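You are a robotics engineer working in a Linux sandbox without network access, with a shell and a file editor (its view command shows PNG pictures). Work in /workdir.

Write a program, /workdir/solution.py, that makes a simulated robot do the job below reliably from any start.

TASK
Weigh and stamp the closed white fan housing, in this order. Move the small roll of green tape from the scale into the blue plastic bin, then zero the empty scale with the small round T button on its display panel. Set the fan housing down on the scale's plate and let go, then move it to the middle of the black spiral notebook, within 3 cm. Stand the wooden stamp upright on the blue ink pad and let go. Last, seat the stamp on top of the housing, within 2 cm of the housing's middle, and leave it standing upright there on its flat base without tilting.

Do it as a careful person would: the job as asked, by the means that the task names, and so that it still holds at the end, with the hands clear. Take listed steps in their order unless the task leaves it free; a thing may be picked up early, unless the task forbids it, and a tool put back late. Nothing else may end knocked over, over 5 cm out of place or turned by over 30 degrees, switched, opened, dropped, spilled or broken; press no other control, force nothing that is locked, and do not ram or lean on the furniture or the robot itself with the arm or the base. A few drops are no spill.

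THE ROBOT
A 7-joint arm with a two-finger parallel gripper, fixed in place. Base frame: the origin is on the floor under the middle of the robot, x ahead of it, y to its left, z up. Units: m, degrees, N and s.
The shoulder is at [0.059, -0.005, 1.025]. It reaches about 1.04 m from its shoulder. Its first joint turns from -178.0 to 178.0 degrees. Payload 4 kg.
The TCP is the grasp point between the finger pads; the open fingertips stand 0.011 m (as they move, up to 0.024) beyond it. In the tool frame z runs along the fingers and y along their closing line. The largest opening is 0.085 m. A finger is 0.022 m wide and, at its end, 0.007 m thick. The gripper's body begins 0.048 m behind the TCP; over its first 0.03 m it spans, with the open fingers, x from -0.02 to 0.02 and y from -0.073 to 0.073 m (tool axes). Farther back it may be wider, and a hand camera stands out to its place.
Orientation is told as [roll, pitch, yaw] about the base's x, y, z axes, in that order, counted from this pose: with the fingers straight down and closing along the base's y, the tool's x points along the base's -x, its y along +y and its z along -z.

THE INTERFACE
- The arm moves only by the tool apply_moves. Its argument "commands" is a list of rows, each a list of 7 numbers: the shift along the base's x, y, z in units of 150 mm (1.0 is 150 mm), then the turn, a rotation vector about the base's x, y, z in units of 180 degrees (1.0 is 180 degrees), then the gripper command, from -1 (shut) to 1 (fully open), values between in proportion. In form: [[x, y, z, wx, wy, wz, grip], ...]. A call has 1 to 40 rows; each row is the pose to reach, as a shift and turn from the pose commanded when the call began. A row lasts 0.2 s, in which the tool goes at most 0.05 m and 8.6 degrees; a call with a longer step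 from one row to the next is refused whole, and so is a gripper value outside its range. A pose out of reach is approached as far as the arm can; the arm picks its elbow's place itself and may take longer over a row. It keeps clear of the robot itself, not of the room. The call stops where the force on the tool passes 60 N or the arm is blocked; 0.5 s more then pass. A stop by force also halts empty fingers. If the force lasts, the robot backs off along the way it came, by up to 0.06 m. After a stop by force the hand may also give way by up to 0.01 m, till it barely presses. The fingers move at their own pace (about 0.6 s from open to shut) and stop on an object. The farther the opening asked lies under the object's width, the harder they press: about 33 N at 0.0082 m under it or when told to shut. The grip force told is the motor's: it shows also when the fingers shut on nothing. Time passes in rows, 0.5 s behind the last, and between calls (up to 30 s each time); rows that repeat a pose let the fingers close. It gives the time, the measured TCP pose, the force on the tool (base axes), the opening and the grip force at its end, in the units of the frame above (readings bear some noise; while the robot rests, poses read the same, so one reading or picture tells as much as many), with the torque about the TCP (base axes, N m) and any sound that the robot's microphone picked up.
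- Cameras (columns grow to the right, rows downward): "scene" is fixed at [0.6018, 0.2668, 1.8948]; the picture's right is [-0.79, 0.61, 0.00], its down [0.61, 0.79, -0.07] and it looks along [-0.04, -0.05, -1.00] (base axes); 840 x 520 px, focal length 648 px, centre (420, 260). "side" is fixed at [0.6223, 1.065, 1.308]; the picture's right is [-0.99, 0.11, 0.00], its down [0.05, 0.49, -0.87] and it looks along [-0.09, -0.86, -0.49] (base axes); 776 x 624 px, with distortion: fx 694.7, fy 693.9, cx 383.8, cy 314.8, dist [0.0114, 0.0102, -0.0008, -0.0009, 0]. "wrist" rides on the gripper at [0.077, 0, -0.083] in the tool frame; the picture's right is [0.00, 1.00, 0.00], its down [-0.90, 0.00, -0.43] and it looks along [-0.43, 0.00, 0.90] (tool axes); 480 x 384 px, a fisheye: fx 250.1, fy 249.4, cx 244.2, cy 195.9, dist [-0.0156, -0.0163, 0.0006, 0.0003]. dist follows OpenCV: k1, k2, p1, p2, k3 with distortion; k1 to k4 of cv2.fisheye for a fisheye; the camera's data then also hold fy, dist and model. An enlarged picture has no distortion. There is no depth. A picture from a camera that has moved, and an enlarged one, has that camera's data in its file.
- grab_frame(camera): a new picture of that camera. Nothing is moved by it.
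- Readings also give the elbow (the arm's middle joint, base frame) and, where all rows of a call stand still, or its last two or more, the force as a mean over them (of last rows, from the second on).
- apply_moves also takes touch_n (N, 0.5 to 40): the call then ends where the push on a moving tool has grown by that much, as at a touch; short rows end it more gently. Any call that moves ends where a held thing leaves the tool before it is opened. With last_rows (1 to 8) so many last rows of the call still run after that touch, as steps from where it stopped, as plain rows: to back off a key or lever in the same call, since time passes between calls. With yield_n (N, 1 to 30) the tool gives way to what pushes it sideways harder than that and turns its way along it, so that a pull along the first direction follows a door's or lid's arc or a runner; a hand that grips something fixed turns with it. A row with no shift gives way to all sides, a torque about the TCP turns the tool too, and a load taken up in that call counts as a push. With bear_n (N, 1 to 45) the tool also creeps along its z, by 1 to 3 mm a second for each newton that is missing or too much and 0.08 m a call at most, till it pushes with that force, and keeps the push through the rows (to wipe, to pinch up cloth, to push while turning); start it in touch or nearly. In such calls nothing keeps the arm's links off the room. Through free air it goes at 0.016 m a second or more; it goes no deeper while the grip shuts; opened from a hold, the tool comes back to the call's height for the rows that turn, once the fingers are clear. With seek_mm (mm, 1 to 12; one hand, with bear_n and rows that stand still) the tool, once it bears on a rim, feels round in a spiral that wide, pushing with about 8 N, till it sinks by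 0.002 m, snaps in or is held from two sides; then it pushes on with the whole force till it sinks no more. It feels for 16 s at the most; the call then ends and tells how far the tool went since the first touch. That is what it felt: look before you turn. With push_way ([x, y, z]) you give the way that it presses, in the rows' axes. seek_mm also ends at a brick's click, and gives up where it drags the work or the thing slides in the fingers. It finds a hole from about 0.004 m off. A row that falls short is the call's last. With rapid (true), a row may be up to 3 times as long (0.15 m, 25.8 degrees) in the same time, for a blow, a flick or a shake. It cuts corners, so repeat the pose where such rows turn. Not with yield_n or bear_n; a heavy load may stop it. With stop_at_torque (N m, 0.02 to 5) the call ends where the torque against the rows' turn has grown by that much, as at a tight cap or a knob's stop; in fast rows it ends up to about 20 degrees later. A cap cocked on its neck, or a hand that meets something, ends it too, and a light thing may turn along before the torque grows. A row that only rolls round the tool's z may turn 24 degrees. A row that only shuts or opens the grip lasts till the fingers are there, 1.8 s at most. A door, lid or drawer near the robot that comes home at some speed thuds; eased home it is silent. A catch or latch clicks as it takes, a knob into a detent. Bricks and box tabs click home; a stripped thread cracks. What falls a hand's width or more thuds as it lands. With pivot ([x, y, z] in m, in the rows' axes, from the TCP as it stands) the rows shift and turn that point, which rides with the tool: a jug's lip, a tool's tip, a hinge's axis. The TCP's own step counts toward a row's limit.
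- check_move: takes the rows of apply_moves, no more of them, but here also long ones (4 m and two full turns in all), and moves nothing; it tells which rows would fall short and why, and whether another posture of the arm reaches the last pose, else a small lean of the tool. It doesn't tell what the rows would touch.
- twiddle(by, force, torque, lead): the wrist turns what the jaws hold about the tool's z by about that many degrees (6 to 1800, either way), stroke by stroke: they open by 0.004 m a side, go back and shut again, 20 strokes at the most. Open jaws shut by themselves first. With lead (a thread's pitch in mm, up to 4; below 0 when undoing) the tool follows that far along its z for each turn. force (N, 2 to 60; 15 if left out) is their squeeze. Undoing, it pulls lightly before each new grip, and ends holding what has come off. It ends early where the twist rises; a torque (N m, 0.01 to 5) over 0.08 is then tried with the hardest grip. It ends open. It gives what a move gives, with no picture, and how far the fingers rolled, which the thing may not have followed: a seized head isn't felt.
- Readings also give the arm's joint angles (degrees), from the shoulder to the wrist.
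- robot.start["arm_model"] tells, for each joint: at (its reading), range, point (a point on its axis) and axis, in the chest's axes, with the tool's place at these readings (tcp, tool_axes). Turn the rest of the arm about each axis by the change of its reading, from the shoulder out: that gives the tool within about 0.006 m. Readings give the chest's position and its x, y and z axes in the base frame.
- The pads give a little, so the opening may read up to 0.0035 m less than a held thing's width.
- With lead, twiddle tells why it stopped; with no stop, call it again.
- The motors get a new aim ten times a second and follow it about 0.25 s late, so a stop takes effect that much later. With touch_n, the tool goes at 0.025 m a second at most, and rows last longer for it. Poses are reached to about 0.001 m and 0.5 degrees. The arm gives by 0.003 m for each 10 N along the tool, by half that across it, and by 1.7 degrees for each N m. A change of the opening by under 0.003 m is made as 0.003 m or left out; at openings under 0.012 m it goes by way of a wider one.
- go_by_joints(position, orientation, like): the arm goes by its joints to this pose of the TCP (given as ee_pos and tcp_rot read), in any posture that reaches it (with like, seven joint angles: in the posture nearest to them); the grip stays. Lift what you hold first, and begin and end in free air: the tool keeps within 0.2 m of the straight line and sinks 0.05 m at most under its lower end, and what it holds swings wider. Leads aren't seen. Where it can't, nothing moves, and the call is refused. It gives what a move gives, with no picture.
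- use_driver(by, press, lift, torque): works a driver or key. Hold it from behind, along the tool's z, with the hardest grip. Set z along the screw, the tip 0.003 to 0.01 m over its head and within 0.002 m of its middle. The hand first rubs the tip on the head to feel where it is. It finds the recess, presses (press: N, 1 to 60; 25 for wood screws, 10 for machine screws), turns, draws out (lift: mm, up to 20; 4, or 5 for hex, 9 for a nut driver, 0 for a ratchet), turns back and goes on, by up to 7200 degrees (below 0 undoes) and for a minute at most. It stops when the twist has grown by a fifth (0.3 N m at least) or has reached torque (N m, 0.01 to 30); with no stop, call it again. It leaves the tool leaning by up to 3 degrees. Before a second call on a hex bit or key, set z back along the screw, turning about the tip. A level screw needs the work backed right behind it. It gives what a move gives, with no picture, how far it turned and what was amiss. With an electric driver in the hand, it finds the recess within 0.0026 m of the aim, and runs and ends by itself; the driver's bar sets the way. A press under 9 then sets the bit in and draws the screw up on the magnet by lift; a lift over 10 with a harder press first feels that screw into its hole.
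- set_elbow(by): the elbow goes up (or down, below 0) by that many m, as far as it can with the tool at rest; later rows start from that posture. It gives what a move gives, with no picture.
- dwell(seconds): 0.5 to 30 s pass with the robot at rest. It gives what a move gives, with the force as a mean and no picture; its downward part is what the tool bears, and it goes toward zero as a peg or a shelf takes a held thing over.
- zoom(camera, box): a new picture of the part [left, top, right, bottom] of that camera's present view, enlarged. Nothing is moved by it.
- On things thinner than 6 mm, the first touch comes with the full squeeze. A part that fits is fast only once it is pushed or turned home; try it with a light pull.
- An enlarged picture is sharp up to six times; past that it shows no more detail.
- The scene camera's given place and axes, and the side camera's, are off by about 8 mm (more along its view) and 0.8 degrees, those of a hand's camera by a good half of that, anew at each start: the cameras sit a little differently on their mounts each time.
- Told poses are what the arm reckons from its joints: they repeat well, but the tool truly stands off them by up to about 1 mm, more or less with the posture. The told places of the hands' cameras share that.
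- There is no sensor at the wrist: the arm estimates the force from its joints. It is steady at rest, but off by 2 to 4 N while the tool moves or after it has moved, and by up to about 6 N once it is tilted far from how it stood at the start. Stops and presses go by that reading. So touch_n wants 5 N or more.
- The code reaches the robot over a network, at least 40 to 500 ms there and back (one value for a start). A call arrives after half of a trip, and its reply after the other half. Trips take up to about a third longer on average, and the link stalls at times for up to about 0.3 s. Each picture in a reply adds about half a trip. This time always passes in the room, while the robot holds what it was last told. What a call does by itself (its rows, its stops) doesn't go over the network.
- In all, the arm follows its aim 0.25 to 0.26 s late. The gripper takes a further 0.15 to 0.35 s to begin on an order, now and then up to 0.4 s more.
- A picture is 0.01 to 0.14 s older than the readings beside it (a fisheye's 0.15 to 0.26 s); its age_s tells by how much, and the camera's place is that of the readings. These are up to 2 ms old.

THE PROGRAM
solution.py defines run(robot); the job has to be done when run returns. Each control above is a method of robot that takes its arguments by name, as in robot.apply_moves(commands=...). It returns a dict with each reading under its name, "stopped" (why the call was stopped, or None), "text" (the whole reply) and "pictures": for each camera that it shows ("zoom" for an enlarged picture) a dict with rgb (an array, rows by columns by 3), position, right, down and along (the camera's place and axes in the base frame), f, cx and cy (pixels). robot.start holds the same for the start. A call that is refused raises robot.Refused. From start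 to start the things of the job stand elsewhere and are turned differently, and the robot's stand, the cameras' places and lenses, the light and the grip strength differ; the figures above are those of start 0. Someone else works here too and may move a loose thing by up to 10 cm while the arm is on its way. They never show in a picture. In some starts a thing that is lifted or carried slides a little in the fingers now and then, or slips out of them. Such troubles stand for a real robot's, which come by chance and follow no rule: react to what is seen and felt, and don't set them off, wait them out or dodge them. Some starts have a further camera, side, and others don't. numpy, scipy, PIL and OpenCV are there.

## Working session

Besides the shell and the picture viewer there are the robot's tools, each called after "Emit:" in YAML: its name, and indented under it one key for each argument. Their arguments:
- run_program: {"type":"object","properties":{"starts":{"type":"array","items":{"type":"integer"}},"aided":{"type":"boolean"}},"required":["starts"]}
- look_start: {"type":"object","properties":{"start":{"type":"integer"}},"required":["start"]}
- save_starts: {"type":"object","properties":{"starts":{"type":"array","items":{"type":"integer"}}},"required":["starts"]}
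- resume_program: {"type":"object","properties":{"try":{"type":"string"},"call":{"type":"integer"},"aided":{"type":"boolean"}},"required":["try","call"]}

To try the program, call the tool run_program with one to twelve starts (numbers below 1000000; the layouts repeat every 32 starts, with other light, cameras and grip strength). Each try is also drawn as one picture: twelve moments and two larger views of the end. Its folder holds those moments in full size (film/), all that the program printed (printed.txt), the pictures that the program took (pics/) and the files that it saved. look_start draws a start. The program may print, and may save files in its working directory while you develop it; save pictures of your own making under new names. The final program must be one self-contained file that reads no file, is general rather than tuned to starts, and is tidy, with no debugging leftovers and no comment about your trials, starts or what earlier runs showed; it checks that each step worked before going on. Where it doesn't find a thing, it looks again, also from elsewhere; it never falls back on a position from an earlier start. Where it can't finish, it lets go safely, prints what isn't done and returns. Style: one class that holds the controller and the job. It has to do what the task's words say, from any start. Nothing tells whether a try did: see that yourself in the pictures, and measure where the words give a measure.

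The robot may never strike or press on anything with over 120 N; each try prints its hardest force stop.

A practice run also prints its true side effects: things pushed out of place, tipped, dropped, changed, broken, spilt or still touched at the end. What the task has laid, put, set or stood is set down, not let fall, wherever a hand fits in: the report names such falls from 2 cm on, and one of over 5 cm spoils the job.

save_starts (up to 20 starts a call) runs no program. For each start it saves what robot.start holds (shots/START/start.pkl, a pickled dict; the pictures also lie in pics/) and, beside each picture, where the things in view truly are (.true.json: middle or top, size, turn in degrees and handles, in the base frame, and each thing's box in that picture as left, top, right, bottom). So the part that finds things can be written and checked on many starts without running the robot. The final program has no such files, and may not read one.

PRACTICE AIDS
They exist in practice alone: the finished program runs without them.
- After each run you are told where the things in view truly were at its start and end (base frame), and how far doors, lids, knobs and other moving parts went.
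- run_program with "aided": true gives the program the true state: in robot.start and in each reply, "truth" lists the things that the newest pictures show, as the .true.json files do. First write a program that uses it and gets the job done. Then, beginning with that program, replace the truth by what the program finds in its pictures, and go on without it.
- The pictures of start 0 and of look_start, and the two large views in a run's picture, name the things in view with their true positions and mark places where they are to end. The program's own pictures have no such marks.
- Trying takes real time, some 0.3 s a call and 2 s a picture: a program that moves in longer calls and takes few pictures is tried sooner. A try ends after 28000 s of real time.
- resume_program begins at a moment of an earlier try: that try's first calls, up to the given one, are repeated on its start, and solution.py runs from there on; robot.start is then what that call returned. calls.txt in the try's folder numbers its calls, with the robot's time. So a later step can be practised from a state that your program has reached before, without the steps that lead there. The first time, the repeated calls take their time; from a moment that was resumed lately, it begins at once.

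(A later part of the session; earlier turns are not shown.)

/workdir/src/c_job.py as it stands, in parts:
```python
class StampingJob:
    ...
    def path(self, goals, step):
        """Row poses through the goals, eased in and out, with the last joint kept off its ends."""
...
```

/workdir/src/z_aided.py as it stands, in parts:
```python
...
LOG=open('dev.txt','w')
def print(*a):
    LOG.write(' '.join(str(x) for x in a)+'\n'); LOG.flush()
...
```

```bash
cd /workdir && cat src/c_job.py && cat src/z_aided.py
```

```text
class StampingJob:
    """The controller and the job."""

    def __init__(self, robot):
        self.robot = robot
        self.grip = WIDEST
        self.held = None
        self.in_hand = None
        self.where = {}
        self.bench = BENCH_HEIGHT
        self.clutter = None
        self.note(robot.start)
        model = robot.start["arm_model"]
        joints = np.array(model["point"]) + robot.start["chest position"]
        self.shoulder = np.array([*joints[0, :2], joints[1, 2]])
        self.reach = np.linalg.norm(joints[3] - joints[1]) + np.linalg.norm(joints[5] - joints[3])
        self.hand_length = np.linalg.norm(np.subtract(model["tcp"], model["point"][5]))

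    # ------------------------------------------------------------------------------------- moving

    def note(self, reply):
        self.reading = reply
        self.pose = frame(reply["ee_pos"])
        self.pose[:3, :3] = Rotation.from_euler("xyz", reply["tcp_rot"], degrees=True).as_matrix() * (-1, 1, -1)
        self.width = reply["width"]

    def azimuth(self, points):
        offset = np.asarray(points)[..., :2] - self.shoulder[:2]
        return np.degrees(np.arctan2(offset[..., 1], offset[..., 0]))

    def wrist(self, poses):
        """Where the wrist joint stands from the shoulder."""
        return poses[..., :3, 3] - self.hand_length * poses[..., :3, 2] - self.shoulder

    def within_reach(self, pose, margin=0.006):
        """The pose, drawn towards the robot as far as is needed to reach it."""
        wrist = self.wrist(pose)
        out = np.linalg.norm(wrist[:2])
        excess = out - np.sqrt((self.reach - margin) ** 2 - wrist[2] ** 2)
        return frame((*(-wrist[:2] / out * max(excess, 0)), 0)) @ pose

    def path(self, goals, step):
        """Row poses through the goals, eased in and out, with the last joint kept off its ends."""
        knots = []
        for pose in [self.pose, *goals]:
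            heading, lean = heading_and_lean(pose)
            twist = 0 if knots else self.reading["joint angles"][6]
            heading = self.azimuth(pose[:3, 3]) + twist + wrap(heading - self.azimuth(pose[:3, 3]) - twist)
            knots.append([*pose[:3, 3], heading, *lean])
        knots = np.array(knots)
        change = np.diff(knots, axis=0)
        rows = np.maximum(np.linalg.norm(change[:, :3], axis=1) / step, np.linalg.norm(change[:, 3:], axis=1) / 7.5)
        ends = np.concatenate([[0], np.cumsum(rows + 1e-6)])
        count = int(np.ceil(ends[-1])) + 3
        speed = np.minimum(4, np.minimum(np.arange(count) + 1, np.arange(count, 0, -1)))
        way = ends[-1] * np.cumsum(speed) / speed.sum()
        values = np.column_stack([np.interp(way, ends, column) for column in knots.T])
        return [self.within_reach(hand_pose(row[:3], row[3], row[4:])) for row in values]

    def follow(self, poses, **options):
        """Run rows through these poses; tells why the arm stopped short, if it did."""
        while poses:
            turns = Rotation.from_matrix([pose[:3, :3] @ self.pose[:3, :3].T for pose in poses[:40]])
            turns = turns.as_rotvec() / np.pi
            count = int(np.cumprod(np.linalg.norm(turns, axis=1) < 0.9).sum())
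            rows = [[*(pose[:3, 3] - self.pose[:3, 3]) / 0.15, *turn, 2 * self.grip / WIDEST - 1]
                    for pose, turn in zip(poses[:count], turns)]
            self.note(self.robot.apply_moves(commands=np.array(rows).tolist(), **options))
            if self.reading["stopped"]:
                return self.reading["stopped"]
            if np.linalg.norm(self.pose[:3, 3] - poses[count - 1][:3, 3]) > 0.01:
                return "fell short"
            poses = poses[count:]
        return None

    def move(self, *goals, step=0.04, **options):
        poses = self.path(goals, step)
        return self.follow(poses + poses[-1:], **options)

        self.grip = float(np.clip(opening, 0, WIDEST))
        self.follow([self.pose] * 2)

    # ----------------------------------------------------------------------------------- planning

    def strain(self, poses):
        """How ill each hand pose suits the arm."""
        heading, lean = heading_and_lean(poses)
        twist = abs(wrap(heading - self.azimuth(poses[:, :3, 3])))
        spare = self.reach - np.linalg.norm(self.wrist(poses), axis=1)
        return ((np.maximum(twist - 50, 0) / 60) ** 2 + (np.maximum(twist - 120, 0) / 3) ** 2
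                + (np.maximum(0.03 - spare, 0) / 0.015) ** 2 + (np.maximum(0.01 - spare, 0) / 0.0005) ** 2
                + (np.linalg.norm(lean, axis=1) / 35) ** 2)

    def crowding(self, poses, points, but):
        """How near points that ride on each pose come to the things (but these) and to unknown clutter."""
        points = place(poses, points)
        cost = np.zeros(len(poses))
        for name, pose in self.where.items():
            if name not in but and np.linalg.norm(poses[:, :2, 3] - pose[:2, 3], axis=1).min() < 0.35:
                gap = distance_to(name, pose, points).min(axis=1)
                cost += (np.maximum(0.012 - gap, 0) / 0.004) ** 2
        return cost

    def best(self, poses, cost, points, but, count=400):
        """The costs of hand poses, with crowding counted for the most promising and the others ruled out."""
        cost = cost + self.strain(poses)
        chosen = np.argsort(cost)[:count]
        total = np.full(len(cost), np.inf)
        total[chosen] = cost[chosen] + self.crowding(poses[chosen], points, but)
        return total

    def plan_setting(self, name, target, grasp):
        """The hand pose that sets a thing, so held, on the target, and its cost."""
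        spots, awkward = placements(target)
        spots = self.where[target] @ spots
        if target == "bin":
            out = np.radians(self.azimuth(spots[0, :3, 3]))
            tips = [frame((0, 0, 0.031 * np.sin(np.radians(tip))), tip * np.array([np.sin(out), -np.cos(out), 0]))
                    @ frame(turn=(0, 0, turn)) for tip in range(0, 26, 5) for turn in range(0, 360, 10)]
            awkward = np.array([cost + (tilt_of(tip) / 10) ** 2 for cost in awkward for tip in tips])
            spots = np.array([frame(spot[:3, 3]) @ tip for spot in spots for tip in tips])
        else:
            awkward = awkward + self.crowding(spots, box_points(name), {name, target, "housing", "notebook"}
                                              if name == "stamp" else {name, target})
        hand = np.vstack(hand_parts(OPENING[name][1] + 0.012))
        below = {target} if target != "bin" else set()
        cost = self.best(spots @ grasp, awkward, hand, {name} | below, 3000 if target == "bin" else 100)
        return spots[cost.argmin()] @ grasp, cost.min()

    def plan_grasp(self, name, target):
        """The hand pose, in the thing's frame, that best suits both taking it and setting it on the target."""
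        poses, awkward = grasps(name)
        pose = self.where[name]
        below = {other for other in ("scale", "notebook", "pad", "housing") if other in self.where
                 and distance_to(other, self.where[other], pose[:3, 3]) < 0.008}
        cost = self.best(pose @ poses, awkward, np.vstack(hand_parts(OPENING[name][0])), {name} | below)
        best, least, alike = None, np.inf, {}
        for index in np.argsort(cost)[:120]:
            if cost[index] >= least:
                break
            key = tuple(np.round(np.linalg.inv(poses[index])[:3, 2:], 3).ravel()) if name == "tape" else index
            if key not in alike:
                alike[key] = self.plan_setting(name, target, poses[index])[1]
            if cost[index] + alike[key] < least:
                best, least = poses[index], cost[index] + alike[key]
        return best

    def viewpoint(self, point, height=0.16):
        """A hand pose from which the wrist camera has a point in full view."""
        azimuth = self.azimuth(point)
        out = np.array([np.cos(np.radians(azimuth)), np.sin(np.radians(azimuth))])
        for lean in range(0, 50, 5):
            pose = hand_pose(point, azimuth, lean * out)
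            pose = frame((*(-0.035 * out), 0)) @ backed(pose, height / np.cos(np.radians(lean)) ** 0.5)
            if np.linalg.norm(self.wrist(pose)) < self.reach - 0.03:
                break
        return self.within_reach(pose)

    def travel(self, goal):
        """Go to a pose with the empty hand, over the tops of the things."""
        height = self.bench + 0.14
        via = [raised(pose, height - pose[2, 3]) for pose in (self.pose, goal) if pose[2, 3] < height]
        stopped = self.move(*via, goal)
        if stopped:
            raise RuntimeError(f"the arm was stopped on its way ({stopped})")

    # ------------------------------------------------------------------------------------ the job

    def inspect(self, name):
        self.travel(self.viewpoint(self.where[name][:3, 3]))
        self.look(name)

    def holding(self):
        return abs(self.width - OPENING[self.held][1]) < 0.009

    def pick(self, name, target):
        opening = OPENING[name][0]
        for _ in range(4):
            grasp = self.plan_grasp(name, target)
            before = self.where[name]
            self.grip = opening
            hover = backed(before @ grasp, 0.045)
            if np.linalg.norm(hover[:3, 3] - self.pose[:3, 3]) > 0.03:
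                self.travel(backed(hover, 0.03))
            self.move(hover)
            self.look(name)
            if np.linalg.norm(self.where[name][:3, 3] - before[:3, 3]) < 0.012:
                break
        else:
            return False
        goal = self.where[name] @ grasp
        self.move(backed(goal, 0.04), step=0.01)
        if self.move(goal, step=0.005, touch_n=8):
            self.move(backed(self.pose, 0.05))
            return False
        self.set_grip(0)
        self.held, self.in_hand = name, np.linalg.inv(self.pose) @ self.where[name]
        if self.holding():
            self.look(name)
            self.move(raised(self.pose, 0.02), step=0.01)
        if not self.holding():
            self.release()
            return False
        self.look(name)
        return True

    def release(self):
        name, self.held = self.held, None
        self.set_grip(self.width + 0.012 if name == "tape" else OPENING[name][0])
        back = backed(self.pose, 0.03)
        self.move(back, raised(back, 0.04), step=0.02)

    def put(self, name, target):
        for _ in range(4):
            before = self.where[target]
            goal, cost = self.plan_setting(name, target, np.linalg.inv(self.in_hand))
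            hover = raised(goal, 0.08 if target == "bin" else 0.03)
            via = []
            if np.linalg.norm(goal[:2, 3] - self.pose[:2, 3]) > 0.02:
                via = [raised(pose, self.bench + 0.1 - (pose @ self.in_hand)[2, 3]) for pose in (self.pose, goal)]
            if self.move(*via, hover, step=0.03) or not self.holding():
                self.look(name)
                self.release()
                return False
            self.look(target)
            if np.linalg.norm(self.where[target][:3, 3] - before[:3, 3]) < 0.005:
                break
        self.move(raised(goal, 0.012), step=0.005, touch_n=7)
        self.move(raised(goal, -0.008), step=0.0015, touch_n=5)
        self.where[name] = self.pose @ self.in_hand
        self.look(name)
        self.release()
        return True

    def seated(self, name, target):
        offset = place(np.linalg.inv(self.where[target]), self.where[name][:3, 3]) - SEAT[target]
        return np.hypot(*offset[:2]) < SEAT_TOLERANCE[target] and abs(offset[2]) < 0.01

    def bring(self, name, target):
        for _ in range(3):
            self.inspect(target)
            self.inspect(name)
            if self.pick(name, target) and self.put(name, target):
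                self.look(name)
                if self.seated(name, target):
                    return
        raise RuntimeError(f"the {name} could not be set on the {target}")

    def tare(self):
        self.inspect("scale")
        top = place(self.where["scale"], BUTTON)
        self.grip = 0
        goal = backed(hand_pose(top, self.azimuth(top)), fingertip(0))
        self.travel(raised(goal, 0.03))
        self.look("scale")
        self.move(raised(goal, 0.006), step=0.01)
        self.move(raised(goal, -0.008), step=0.001, touch_n=7)
        self.move(raised(self.pose, -0.003), step=0.001)
        self.move(raised(goal, 0.05))
        self.look("scale")
        self.grip = WIDEST

    def work(self):
        self.survey()
        self.bring("tape", "bin")
        self.tare()
        self.bring("housing", "scale")
        self.bring("housing", "notebook")
        self.bring("stamp", "pad")
        self.bring("stamp", "housing")
        self.travel(self.viewpoint(self.where["stamp"][:3, 3], 0.2))

import pickle
LOG=open('dev.txt','w')
def print(*a):
    LOG.write(' '.join(str(x) for x in a)+'\n'); LOG.flush()
NAMES={'insulating tape':'tape','parts bin':'bin','closed fan housing':'housing','log book':'notebook','rubber stamp':'stamp'}
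def truth_poses(truth):
    out={}
    for t in truth:
        if t['name'] in NAMES:
            n=NAMES[t['name']]; p=frame((*t['centre'][:2],t['centre'][2]-SIZE[n][2]/2),(0,0,t['yaw']))
            if n=='bin': p=p@frame((0,-0.004,0))
            out[n]=(p,t.get('tilt',0))
        elif t['name']=='bench scale pan': out['scale']=(frame(t['top'],(0,0,t['yaw']))@frame((0,-0.018,-0.018)),0)
        elif t['name']=='ink pad' and 'top' in t: out['pad']=(frame(t['top'],(0,0,t['yaw']))@frame((0,0,-0.014)),0)
    return out
class Aided(StampingJob):
    def __init__(s,robot):
        s.log=[]; super().__init__(robot)
    def survey(s):
        s.where={n:p for n,(p,t) in truth_poses(s.robot.start['truth']).items()}
    def follow(s,poses,**k):
        p0=s.pose
        r=super().follow(poses,**k); o=s.reading
        print(f"  t={o['t']} n={len(poses)} {k or ''} ee={o['ee_pos']} err={np.round((s.pose[:3,3]-poses[-1][:3,3])*1000,1)} w={o['width']} F={o['contact_force']} j={np.round(o['joint angles']).astype(int).tolist()} {(r or '')[:70]} {o.get('heard','')}")
        return r
    def look(s,name):
        o=s.robot.grab_frame(camera='wrist'); T=truth_poses(o['truth'])
        s.log.append(dict(name=name,pic=o['pictures']['wrist'],pose=s.pose,width=s.width,held=s.held,in_hand=s.in_hand,truth=o['truth'],t=s.reading['t']))
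        for n,(p,t) in T.items():
            if n==s.held:
                d=np.linalg.inv(s.in_hand)@np.linalg.inv(s.pose)@p
                print('HELD',n,'shift',np.round(d[:3,3]*1000,1),'yaw',round(yaw_of(d)),'tilt',t,'exp',round(tilt_of(s.pose@s.in_hand)))
            else:
                d=np.linalg.norm(p[:3,3]-s.where[n][:3,3])
                if d>0.004 or t: print('MOVED',n,np.round(s.where[n][:3,3],3),'->',np.round(p[:3,3],3),'yaw',round(wrap(yaw_of(p)-yaw_of(s.where[n]))),'tilt',t,'t',s.reading['t'])
                s.where[n]=p
        print('look',name,name in T)
    def bring(s,n,t):
        print('BRING',n,t); super().bring(n,t)
def run(robot):
    j=Aided(robot)
    try: j.work()
    except RuntimeError as e: print('FAILED',e)
    finally: pickle.dump(j.log,open('log.pkl','wb'))
```

```bash
cd /workdir; cat dev/ortho.py dev/mont.py dev/sheet.py dev/plan.py
```

```text
import numpy as np,cv2
def project(c,P):
    d=np.asarray(P,float)-c['position']; x,y,z=d@c['right'],d@c['down'],d@c['along']
    if c.get('model')=='fisheye':
        r=np.hypot(x,y)+1e-12; th=np.arctan2(r,z); k=c['dist']; td=th*(1+k[0]*th**2+k[1]*th**4+k[2]*th**6+k[3]*th**8)
        return np.stack([c['cx']+c['f']*td*x/r,c['cy']+c['fy']*td*y/r],-1)
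    return np.stack([c['cx']+c['f']*x/z,c['cy']+c['f']*y/z],-1)
def ortho(c,ctr,z,half,res,yaw=0,grid=True):
    n=int(2*half/res); a=(np.arange(n)-(n-1)/2)*res
    X,Y=np.meshgrid(a,-a); cs,sn=np.cos(np.radians(yaw)),np.sin(np.radians(yaw))
    P=np.stack([ctr[0]+cs*X-sn*Y,ctr[1]+sn*X+cs*Y,X*0+z],-1); uv=project(c,P).astype(np.float32)
    im=cv2.remap(c['rgb'][:,:,::-1],uv[...,0],uv[...,1],cv2.INTER_CUBIC).copy()
    if grid:
        ov=im.copy()
        for k in range(-30,31):
            q=int(round((n-1)/2+k*0.01/res))
            col=(0,0,255) if k==0 else (0,255,255) if k%5==0 else (200,200,200)
            cv2.line(ov,(q,0),(q,n),col,1); cv2.line(ov,(0,q),(n,q),col,1)
        im=cv2.addWeighted(im,.7,ov,.3,0)
    return im
import sys,cv2,numpy as np
out=sys.argv[1]; nc=int(sys.argv[2]); W=int(sys.argv[3]); fs=sys.argv[4:]
ims=[]
for f in fs:
    im=cv2.imread(f); im=cv2.resize(im,(W,int(W*im.shape[0]/im.shape[1])),interpolation=cv2.INTER_AREA)
    cv2.putText(im,'/'.join(f.split('/')[-3::2])[-28:-4],(3,14),0,0.45,(0,255,255),1); ims.append(im)
while len(ims)%nc: ims.append(np.zeros_like(ims[-1]))
rows=[]
for i in range(0,len(ims),nc):
    r=ims[i:i+nc]; H=max(x.shape[0] for x in r)
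    rows.append(np.hstack([np.pad(x,((0,H-x.shape[0]),(0,0),(0,0))) for x in r]))
cv2.imwrite(out,np.vstack(rows))
import pickle,sys,cv2,numpy as np
cam=sys.argv[1]; out=sys.argv[2]; ss=[int(a) for a in sys.argv[3:]]
ims=[]
for s in ss:
    d=pickle.load(open(f'shots/{s}/start.pkl','rb'))
    if cam not in d['pictures']: continue
    im=d['pictures'][cam]['rgb'][:,:,::-1].copy()
    im=cv2.resize(im,(660,int(660*im.shape[0]/im.shape[1])),interpolation=cv2.INTER_AREA)
    cv2.putText(im,str(s),(5,25),0,0.9,(0,255,255),2)
    ims.append(im)
H=max(i.shape[0] for i in ims)
ims=[np.pad(i,((0,H-i.shape[0]),(0,0),(0,0))) for i in ims]
while len(ims)%3: ims.append(np.zeros_like(ims[0]))
cv2.imwrite(out,np.vstack([np.hstack(ims[i:i+3]) for i in range(0,len(ims),3)]))
import sys,pickle,json,glob,time,numpy as np
sys.path.insert(0,'.'); from solution import *
class R: pass
for s in range(32):
    r=R(); r.start=pickle.load(open(f'shots/{s}/start.pkl','rb'))
    r.start['truth']=[t for f in glob.glob(f'shots/{s}/pics/*.true.json') for t in json.load(open(f))['things']]
    j=Aided(r); j.survey(); out=[]; t0=time.time()
    for n,t in [('tape','bin'),('housing','scale'),('housing','notebook'),('stamp','pad'),('stamp','housing')]:
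        g=j.plan_grasp(n,t); P=j.where[n]@g; Q,c=j.plan_setting(n,t,g)
        def d(P): 
            h,l=heading_and_lean(P); return f"h{wrap(h-j.azimuth(P[:3,3])):4.0f} l{np.linalg.norm(l):2.0f}"
        H=np.vstack(hand_parts(OPENING[n][0]))
        gap=min(distance_to(m,j.where[m],place(P,H)).min() for m in ('bin','stamp') if m!=n)
        gb=distance_to('bin',j.where['bin'],place(Q,np.vstack(hand_parts(0.029)))).min()
        j.where[n]=Q@np.linalg.inv(g)
        out.append(f"{d(P)}"+(f" r{np.degrees(np.arcsin(P[2,1])):3.0f} g{gap*1000:3.0f}" if t=='scale' else '')+f">{d(Q)} c{c:.0f}"+(f" gap{gb*1000:3.0f} tip{tilt_of(j.where[n]):2.0f} z{j.where[n][2,3]:.3f}" if t=='bin' else ''))
    print(s,' | '.join(out),round(time.time()-t0,1))
```

```bash
cd /workdir && python dev/sheet.py scene dev/s1.png 0 1 2 3 4 5 6 7 8 && python - <<'E'
import pickle,json,glob
d=pickle.load(open('shots/3/start.pkl','rb'))
print(d.keys())
for k,c in d['pictures'].items(): print(k,{a:(b if a!='rgb' else b.shape) for a,b in c.items()})
print(json.dumps(json.load(open(glob.glob('shots/3/pics/*scene.true.json')[0])))[:3500])
E
```

```text
dict_keys(['stopped', 'text', 't', 'ee_pos', 'tcp_rot', 'contact_force', 'moment', 'width', 'gripper_force', 'joint angles', 'elbow', 'chest position', 'chest axes', 'pictures', 'arm_model'])
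scene {'position': array([0.9354, 0.2795, 1.8495]), 'right': array([0.034 , 0.9994, 0.    ]), 'down': array([ 0.9263, -0.0315, -0.3754]), 'along': array([-0.3752,  0.0127, -0.9269]), 'f': 696.3, 'cx': 420.0, 'cy': 260.0, 'age_s': 0.026, 'rgb': (520, 840, 3)}
wrist {'position': array([0.2971, 0.0521, 1.2253]), 'right': array([0.0014, 1.    , 0.0018]), 'down': array([ 0.903 , -0.0019,  0.4297]), 'along': array([ 0.4297,  0.001 , -0.903 ]), 'f': 250.1, 'cx': 244.2, 'cy': 195.9, 'fy': 249.4, 'dist': array([-0.0156, -0.0163,  0.0006,  0.0003]), 'model': 'fisheye', 'age_s': 0.178, 'rgb': (384, 480, 3)}
side {'position': array([ 1.2687, -0.2982,  1.1972]), 'right': array([0.5412, 0.8409, 0.    ]), 'down': array([ 0.3052, -0.1964, -0.9318]), 'along': array([-0.7836,  0.5043, -0.3629]), 'f': 734.1, 'cx': 383.8, 'cy': 314.8, 'fy': 733.3, 'dist': array([ 0.0114,  0.0102, -0.0008, -0.0009,  0.    ]), 'model': 'radial', 'age_s': 0.039, 'rgb': (624, 776, 3)}
{"time_s": 0.0, "things": [{"name": "insulating tape", "centre": [0.748, 0.0, 0.787], "size": [0.062, 0.062, 0.019], "yaw": -90.0, "tilt": 0, "foot_top_z": [0.778, 0.797], "box": [216, 389, 260, 432]}, {"name": "parts bin", "centre": [0.564, 0.222, 0.793], "size": [0.122, 0.166, 0.066], "yaw": -1.0, "tilt": 0, "foot_top_z": [0.76, 0.826], "box": [326, 248, 434, 331]}, {"name": "bench scale tare button", "centre": [0.644, -0.055, 0.779], "handles": [[0.644, -0.055, 0.781]], "moves": "slides", "axis": [0.0, 0.0, -1.0], "now": -0.0, "shut_open": [0.0, 0.002], "box": [204, 341, 216, 352]}, {"name": "closed fan housing", "centre": [0.535, 0.666, 0.773], "size": [0.195, 0.067, 0.025], "yaw": -90.0, "tilt": 0, "foot_top_z": [0.76, 0.785], "box": [591, 254, 707, 294]}, {"name": "bench scale pan", "top": [0.748, 0.0, 0.778], "size": [0.146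, 0.14], "yaw": -90.0}, {"name": "log book", "centre": [0.404, 0.421, 0.766], "size": [0.155, 0.21, 0.013], "yaw": 2.0, "tilt": 0, "foot_top_z": [0.76, 0.773], "box": [434, 166, 563, 254]}, {"name": "rubber stamp", "centre": [0.669, 0.345, 0.798], "size": [0.058, 0.03, 0.077], "yaw": -90.0, "tilt": 0, "foot_top_z": [0.76, 0.837], "box": [442, 339, 479, 367]}, {"name": "ink pad", "top": [0.4, -0.107, 0.774], "size": [0.096, 0.058], "yaw": 11.0}, {"name": "ink pad", "centre": [0.393, -0.071, 0.768], "size": [0.11, 0.144, 0.016], "yaw": 11.0, "tilt": 0, "foot_top_z": [0.76, 0.776], "box": [170, 174, 261, 246]}]}
```

View /workdir/dev/s1.png

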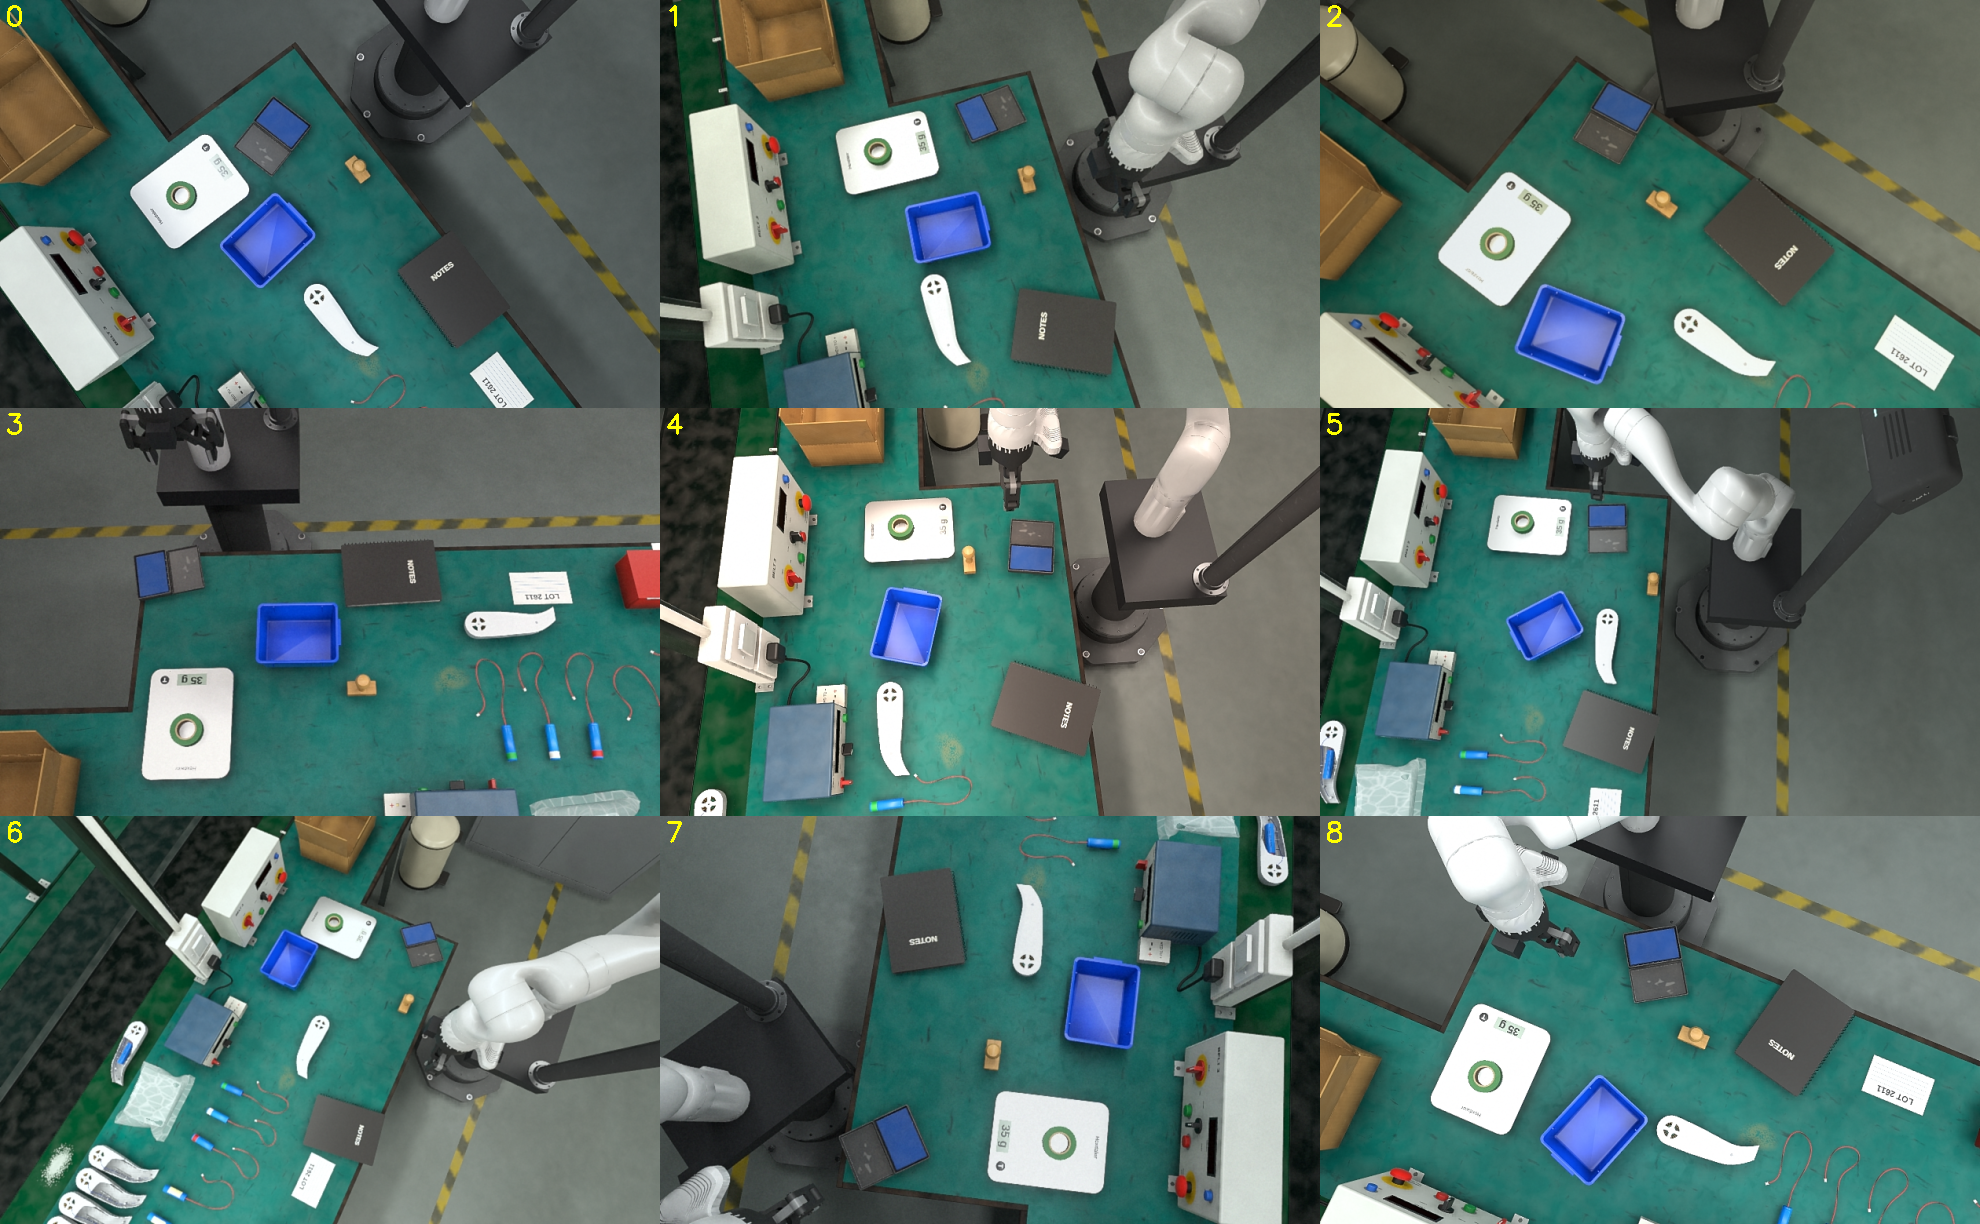

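```bash
cd /workdir && cat > dev/logsheet.py <<'E'
import pickle,sys,cv2,numpy as np
L=pickle.load(open(sys.argv[1],'rb')); out=sys.argv[2]
a,b=(int(sys.argv[3]),int(sys.argv[4])) if len(sys.argv)>3 else (0,999)
ims=[]
for i,e in enumerate(L):
    if not a<=i<b: continue
    im=e['pic']['rgb'][:,:,::-1].copy(); im=cv2.resize(im,(320,256),interpolation=cv2.INTER_AREA)
    cv2.putText(im,f"{i} {e['name']} {e['held'] or ''}",(3,14),0,0.5,(0,255,255),1); ims.append(im)
nc=6
while len(ims)%nc: ims.append(np.zeros_like(ims[0]))
cv2.imwrite(out,np.vstack([np.hstack(ims[i:i+nc]) for i in range(0,len(ims),nc)]))
E
python dev/logsheet.py runs/007_start2/log.pkl dev/m.png
```

```text
(no output)
```

View /workdir/dev/m.png

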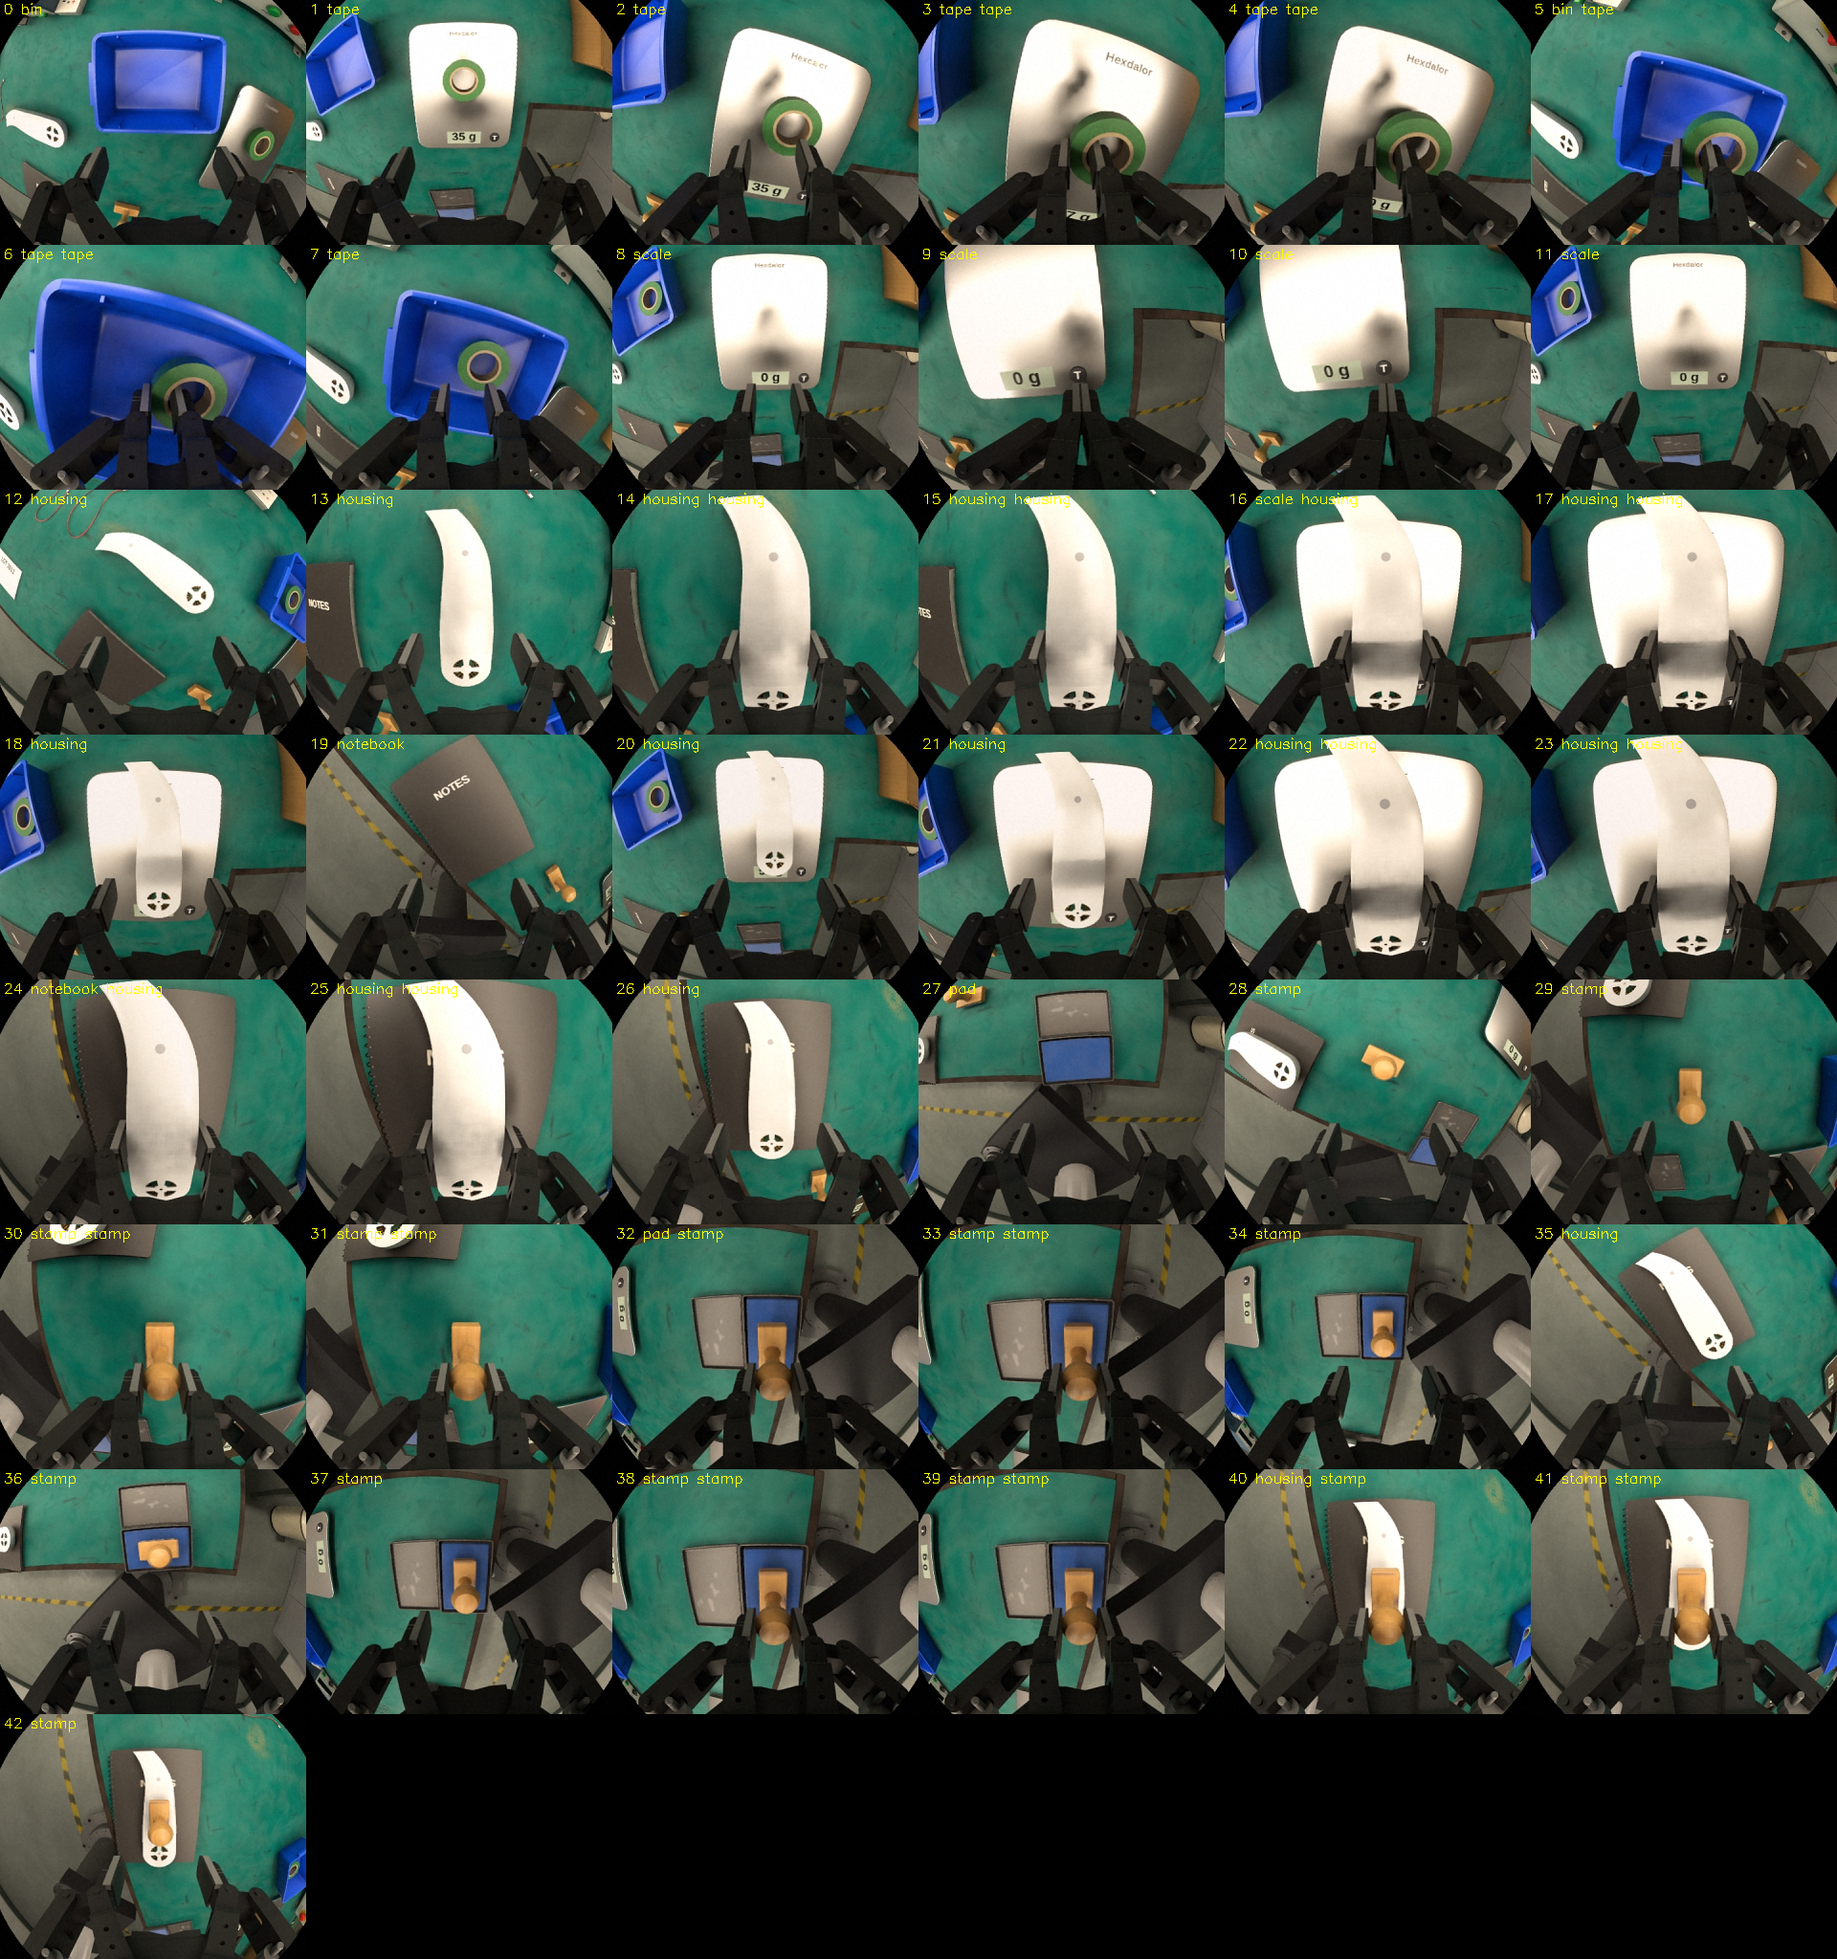

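```bash
cd /workdir
python - <<'E'
import pickle,cv2,numpy as np,sys
sys.path.insert(0,'dev'); from ortho import project
ims=[]
for s in range(0,16):
    d=pickle.load(open(f'shots/{s}/start.pkl','rb')); c=d['pictures']['wrist']
    im=c['rgb'][:,:,::-1].astype(np.float32)/255
    im=(im**0.6*255).astype(np.uint8)
    a=np.hstack([im[215:315,120:180],im[215:315,305:365]])
    ims.append(cv2.resize(a,None,fx=4,fy=4,interpolation=cv2.INTER_CUBIC))
cv2.imwrite('dev/m.png',np.vstack([np.hstack(ims[i:i+4]) for i in range(0,16,4)]))
L=pickle.load(open('runs/005_start0/log.pkl','rb'))
print(type(L),len(L)); 
for e in L: print({k:(v if isinstance(v,(str,float,int)) else type(v).__name__) for k,v in e.items()})
E
```

```text
<class 'list'> 13
{'tag': 'start', 'pic': 'dict', 'p': 'ndarray', 'R': 'ndarray', 'w': 0.0853, 'T': 'dict'}
{'tag': 'tape', 'pic': 'dict', 'p': 'ndarray', 'R': 'ndarray', 'w': 0.0853, 'T': 'dict', 'zoom': 'dict'}
{'tag': 'scale', 'pic': 'dict', 'p': 'ndarray', 'R': 'ndarray', 'w': 0.0853, 'T': 'dict', 'zoom': 'dict'}
{'tag': 'bin', 'pic': 'dict', 'p': 'ndarray', 'R': 'ndarray', 'w': 0.0853, 'T': 'dict', 'zoom': 'dict'}
{'tag': 'housing', 'pic': 'dict', 'p': 'ndarray', 'R': 'ndarray', 'w': 0.0853, 'T': 'dict', 'zoom': 'dict'}
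{'tag': 'book', 'pic': 'dict', 'p': 'ndarray', 'R': 'ndarray', 'w': 0.0853, 'T': 'dict', 'zoom': 'dict'}
{'tag': 'pad', 'pic': 'dict', 'p': 'ndarray', 'R': 'ndarray', 'w': 0.0853, 'T': 'dict', 'zoom': 'dict'}
{'tag': 'stamp', 'pic': 'dict', 'p': 'ndarray', 'R': 'ndarray', 'w': 0.0853, 'T': 'dict', 'zoom': 'dict'}
{'tag': 'stamp2', 'pic': 'dict', 'p': 'ndarray', 'R': 'ndarray', 'w': 0.0853, 'T': 'dict', 'zoom': 'dict'}
{'tag': 'housing2', 'pic': 'dict', 'p': 'ndarray', 'R': 'ndarray', 'w': 0.0853, 'T': 'dict', 'zoom': 'dict'}
{'tag': 'housing3', 'pic': 'dict', 'p': 'ndarray', 'R': 'ndarray', 'w': 0.0853, 'T': 'dict', 'zoom': 'dict'}
{'tag': 'button', 'pic': 'dict', 'p': 'ndarray', 'R': 'ndarray', 'w': 0.0, 'T': 'dict', 'zoom': 'dict'}
{'tag': 'button2', 'pic': 'dict', 'p': 'ndarray', 'R': 'ndarray', 'w': 0.0, 'T': 'dict', 'zoom': 'dict'}
```

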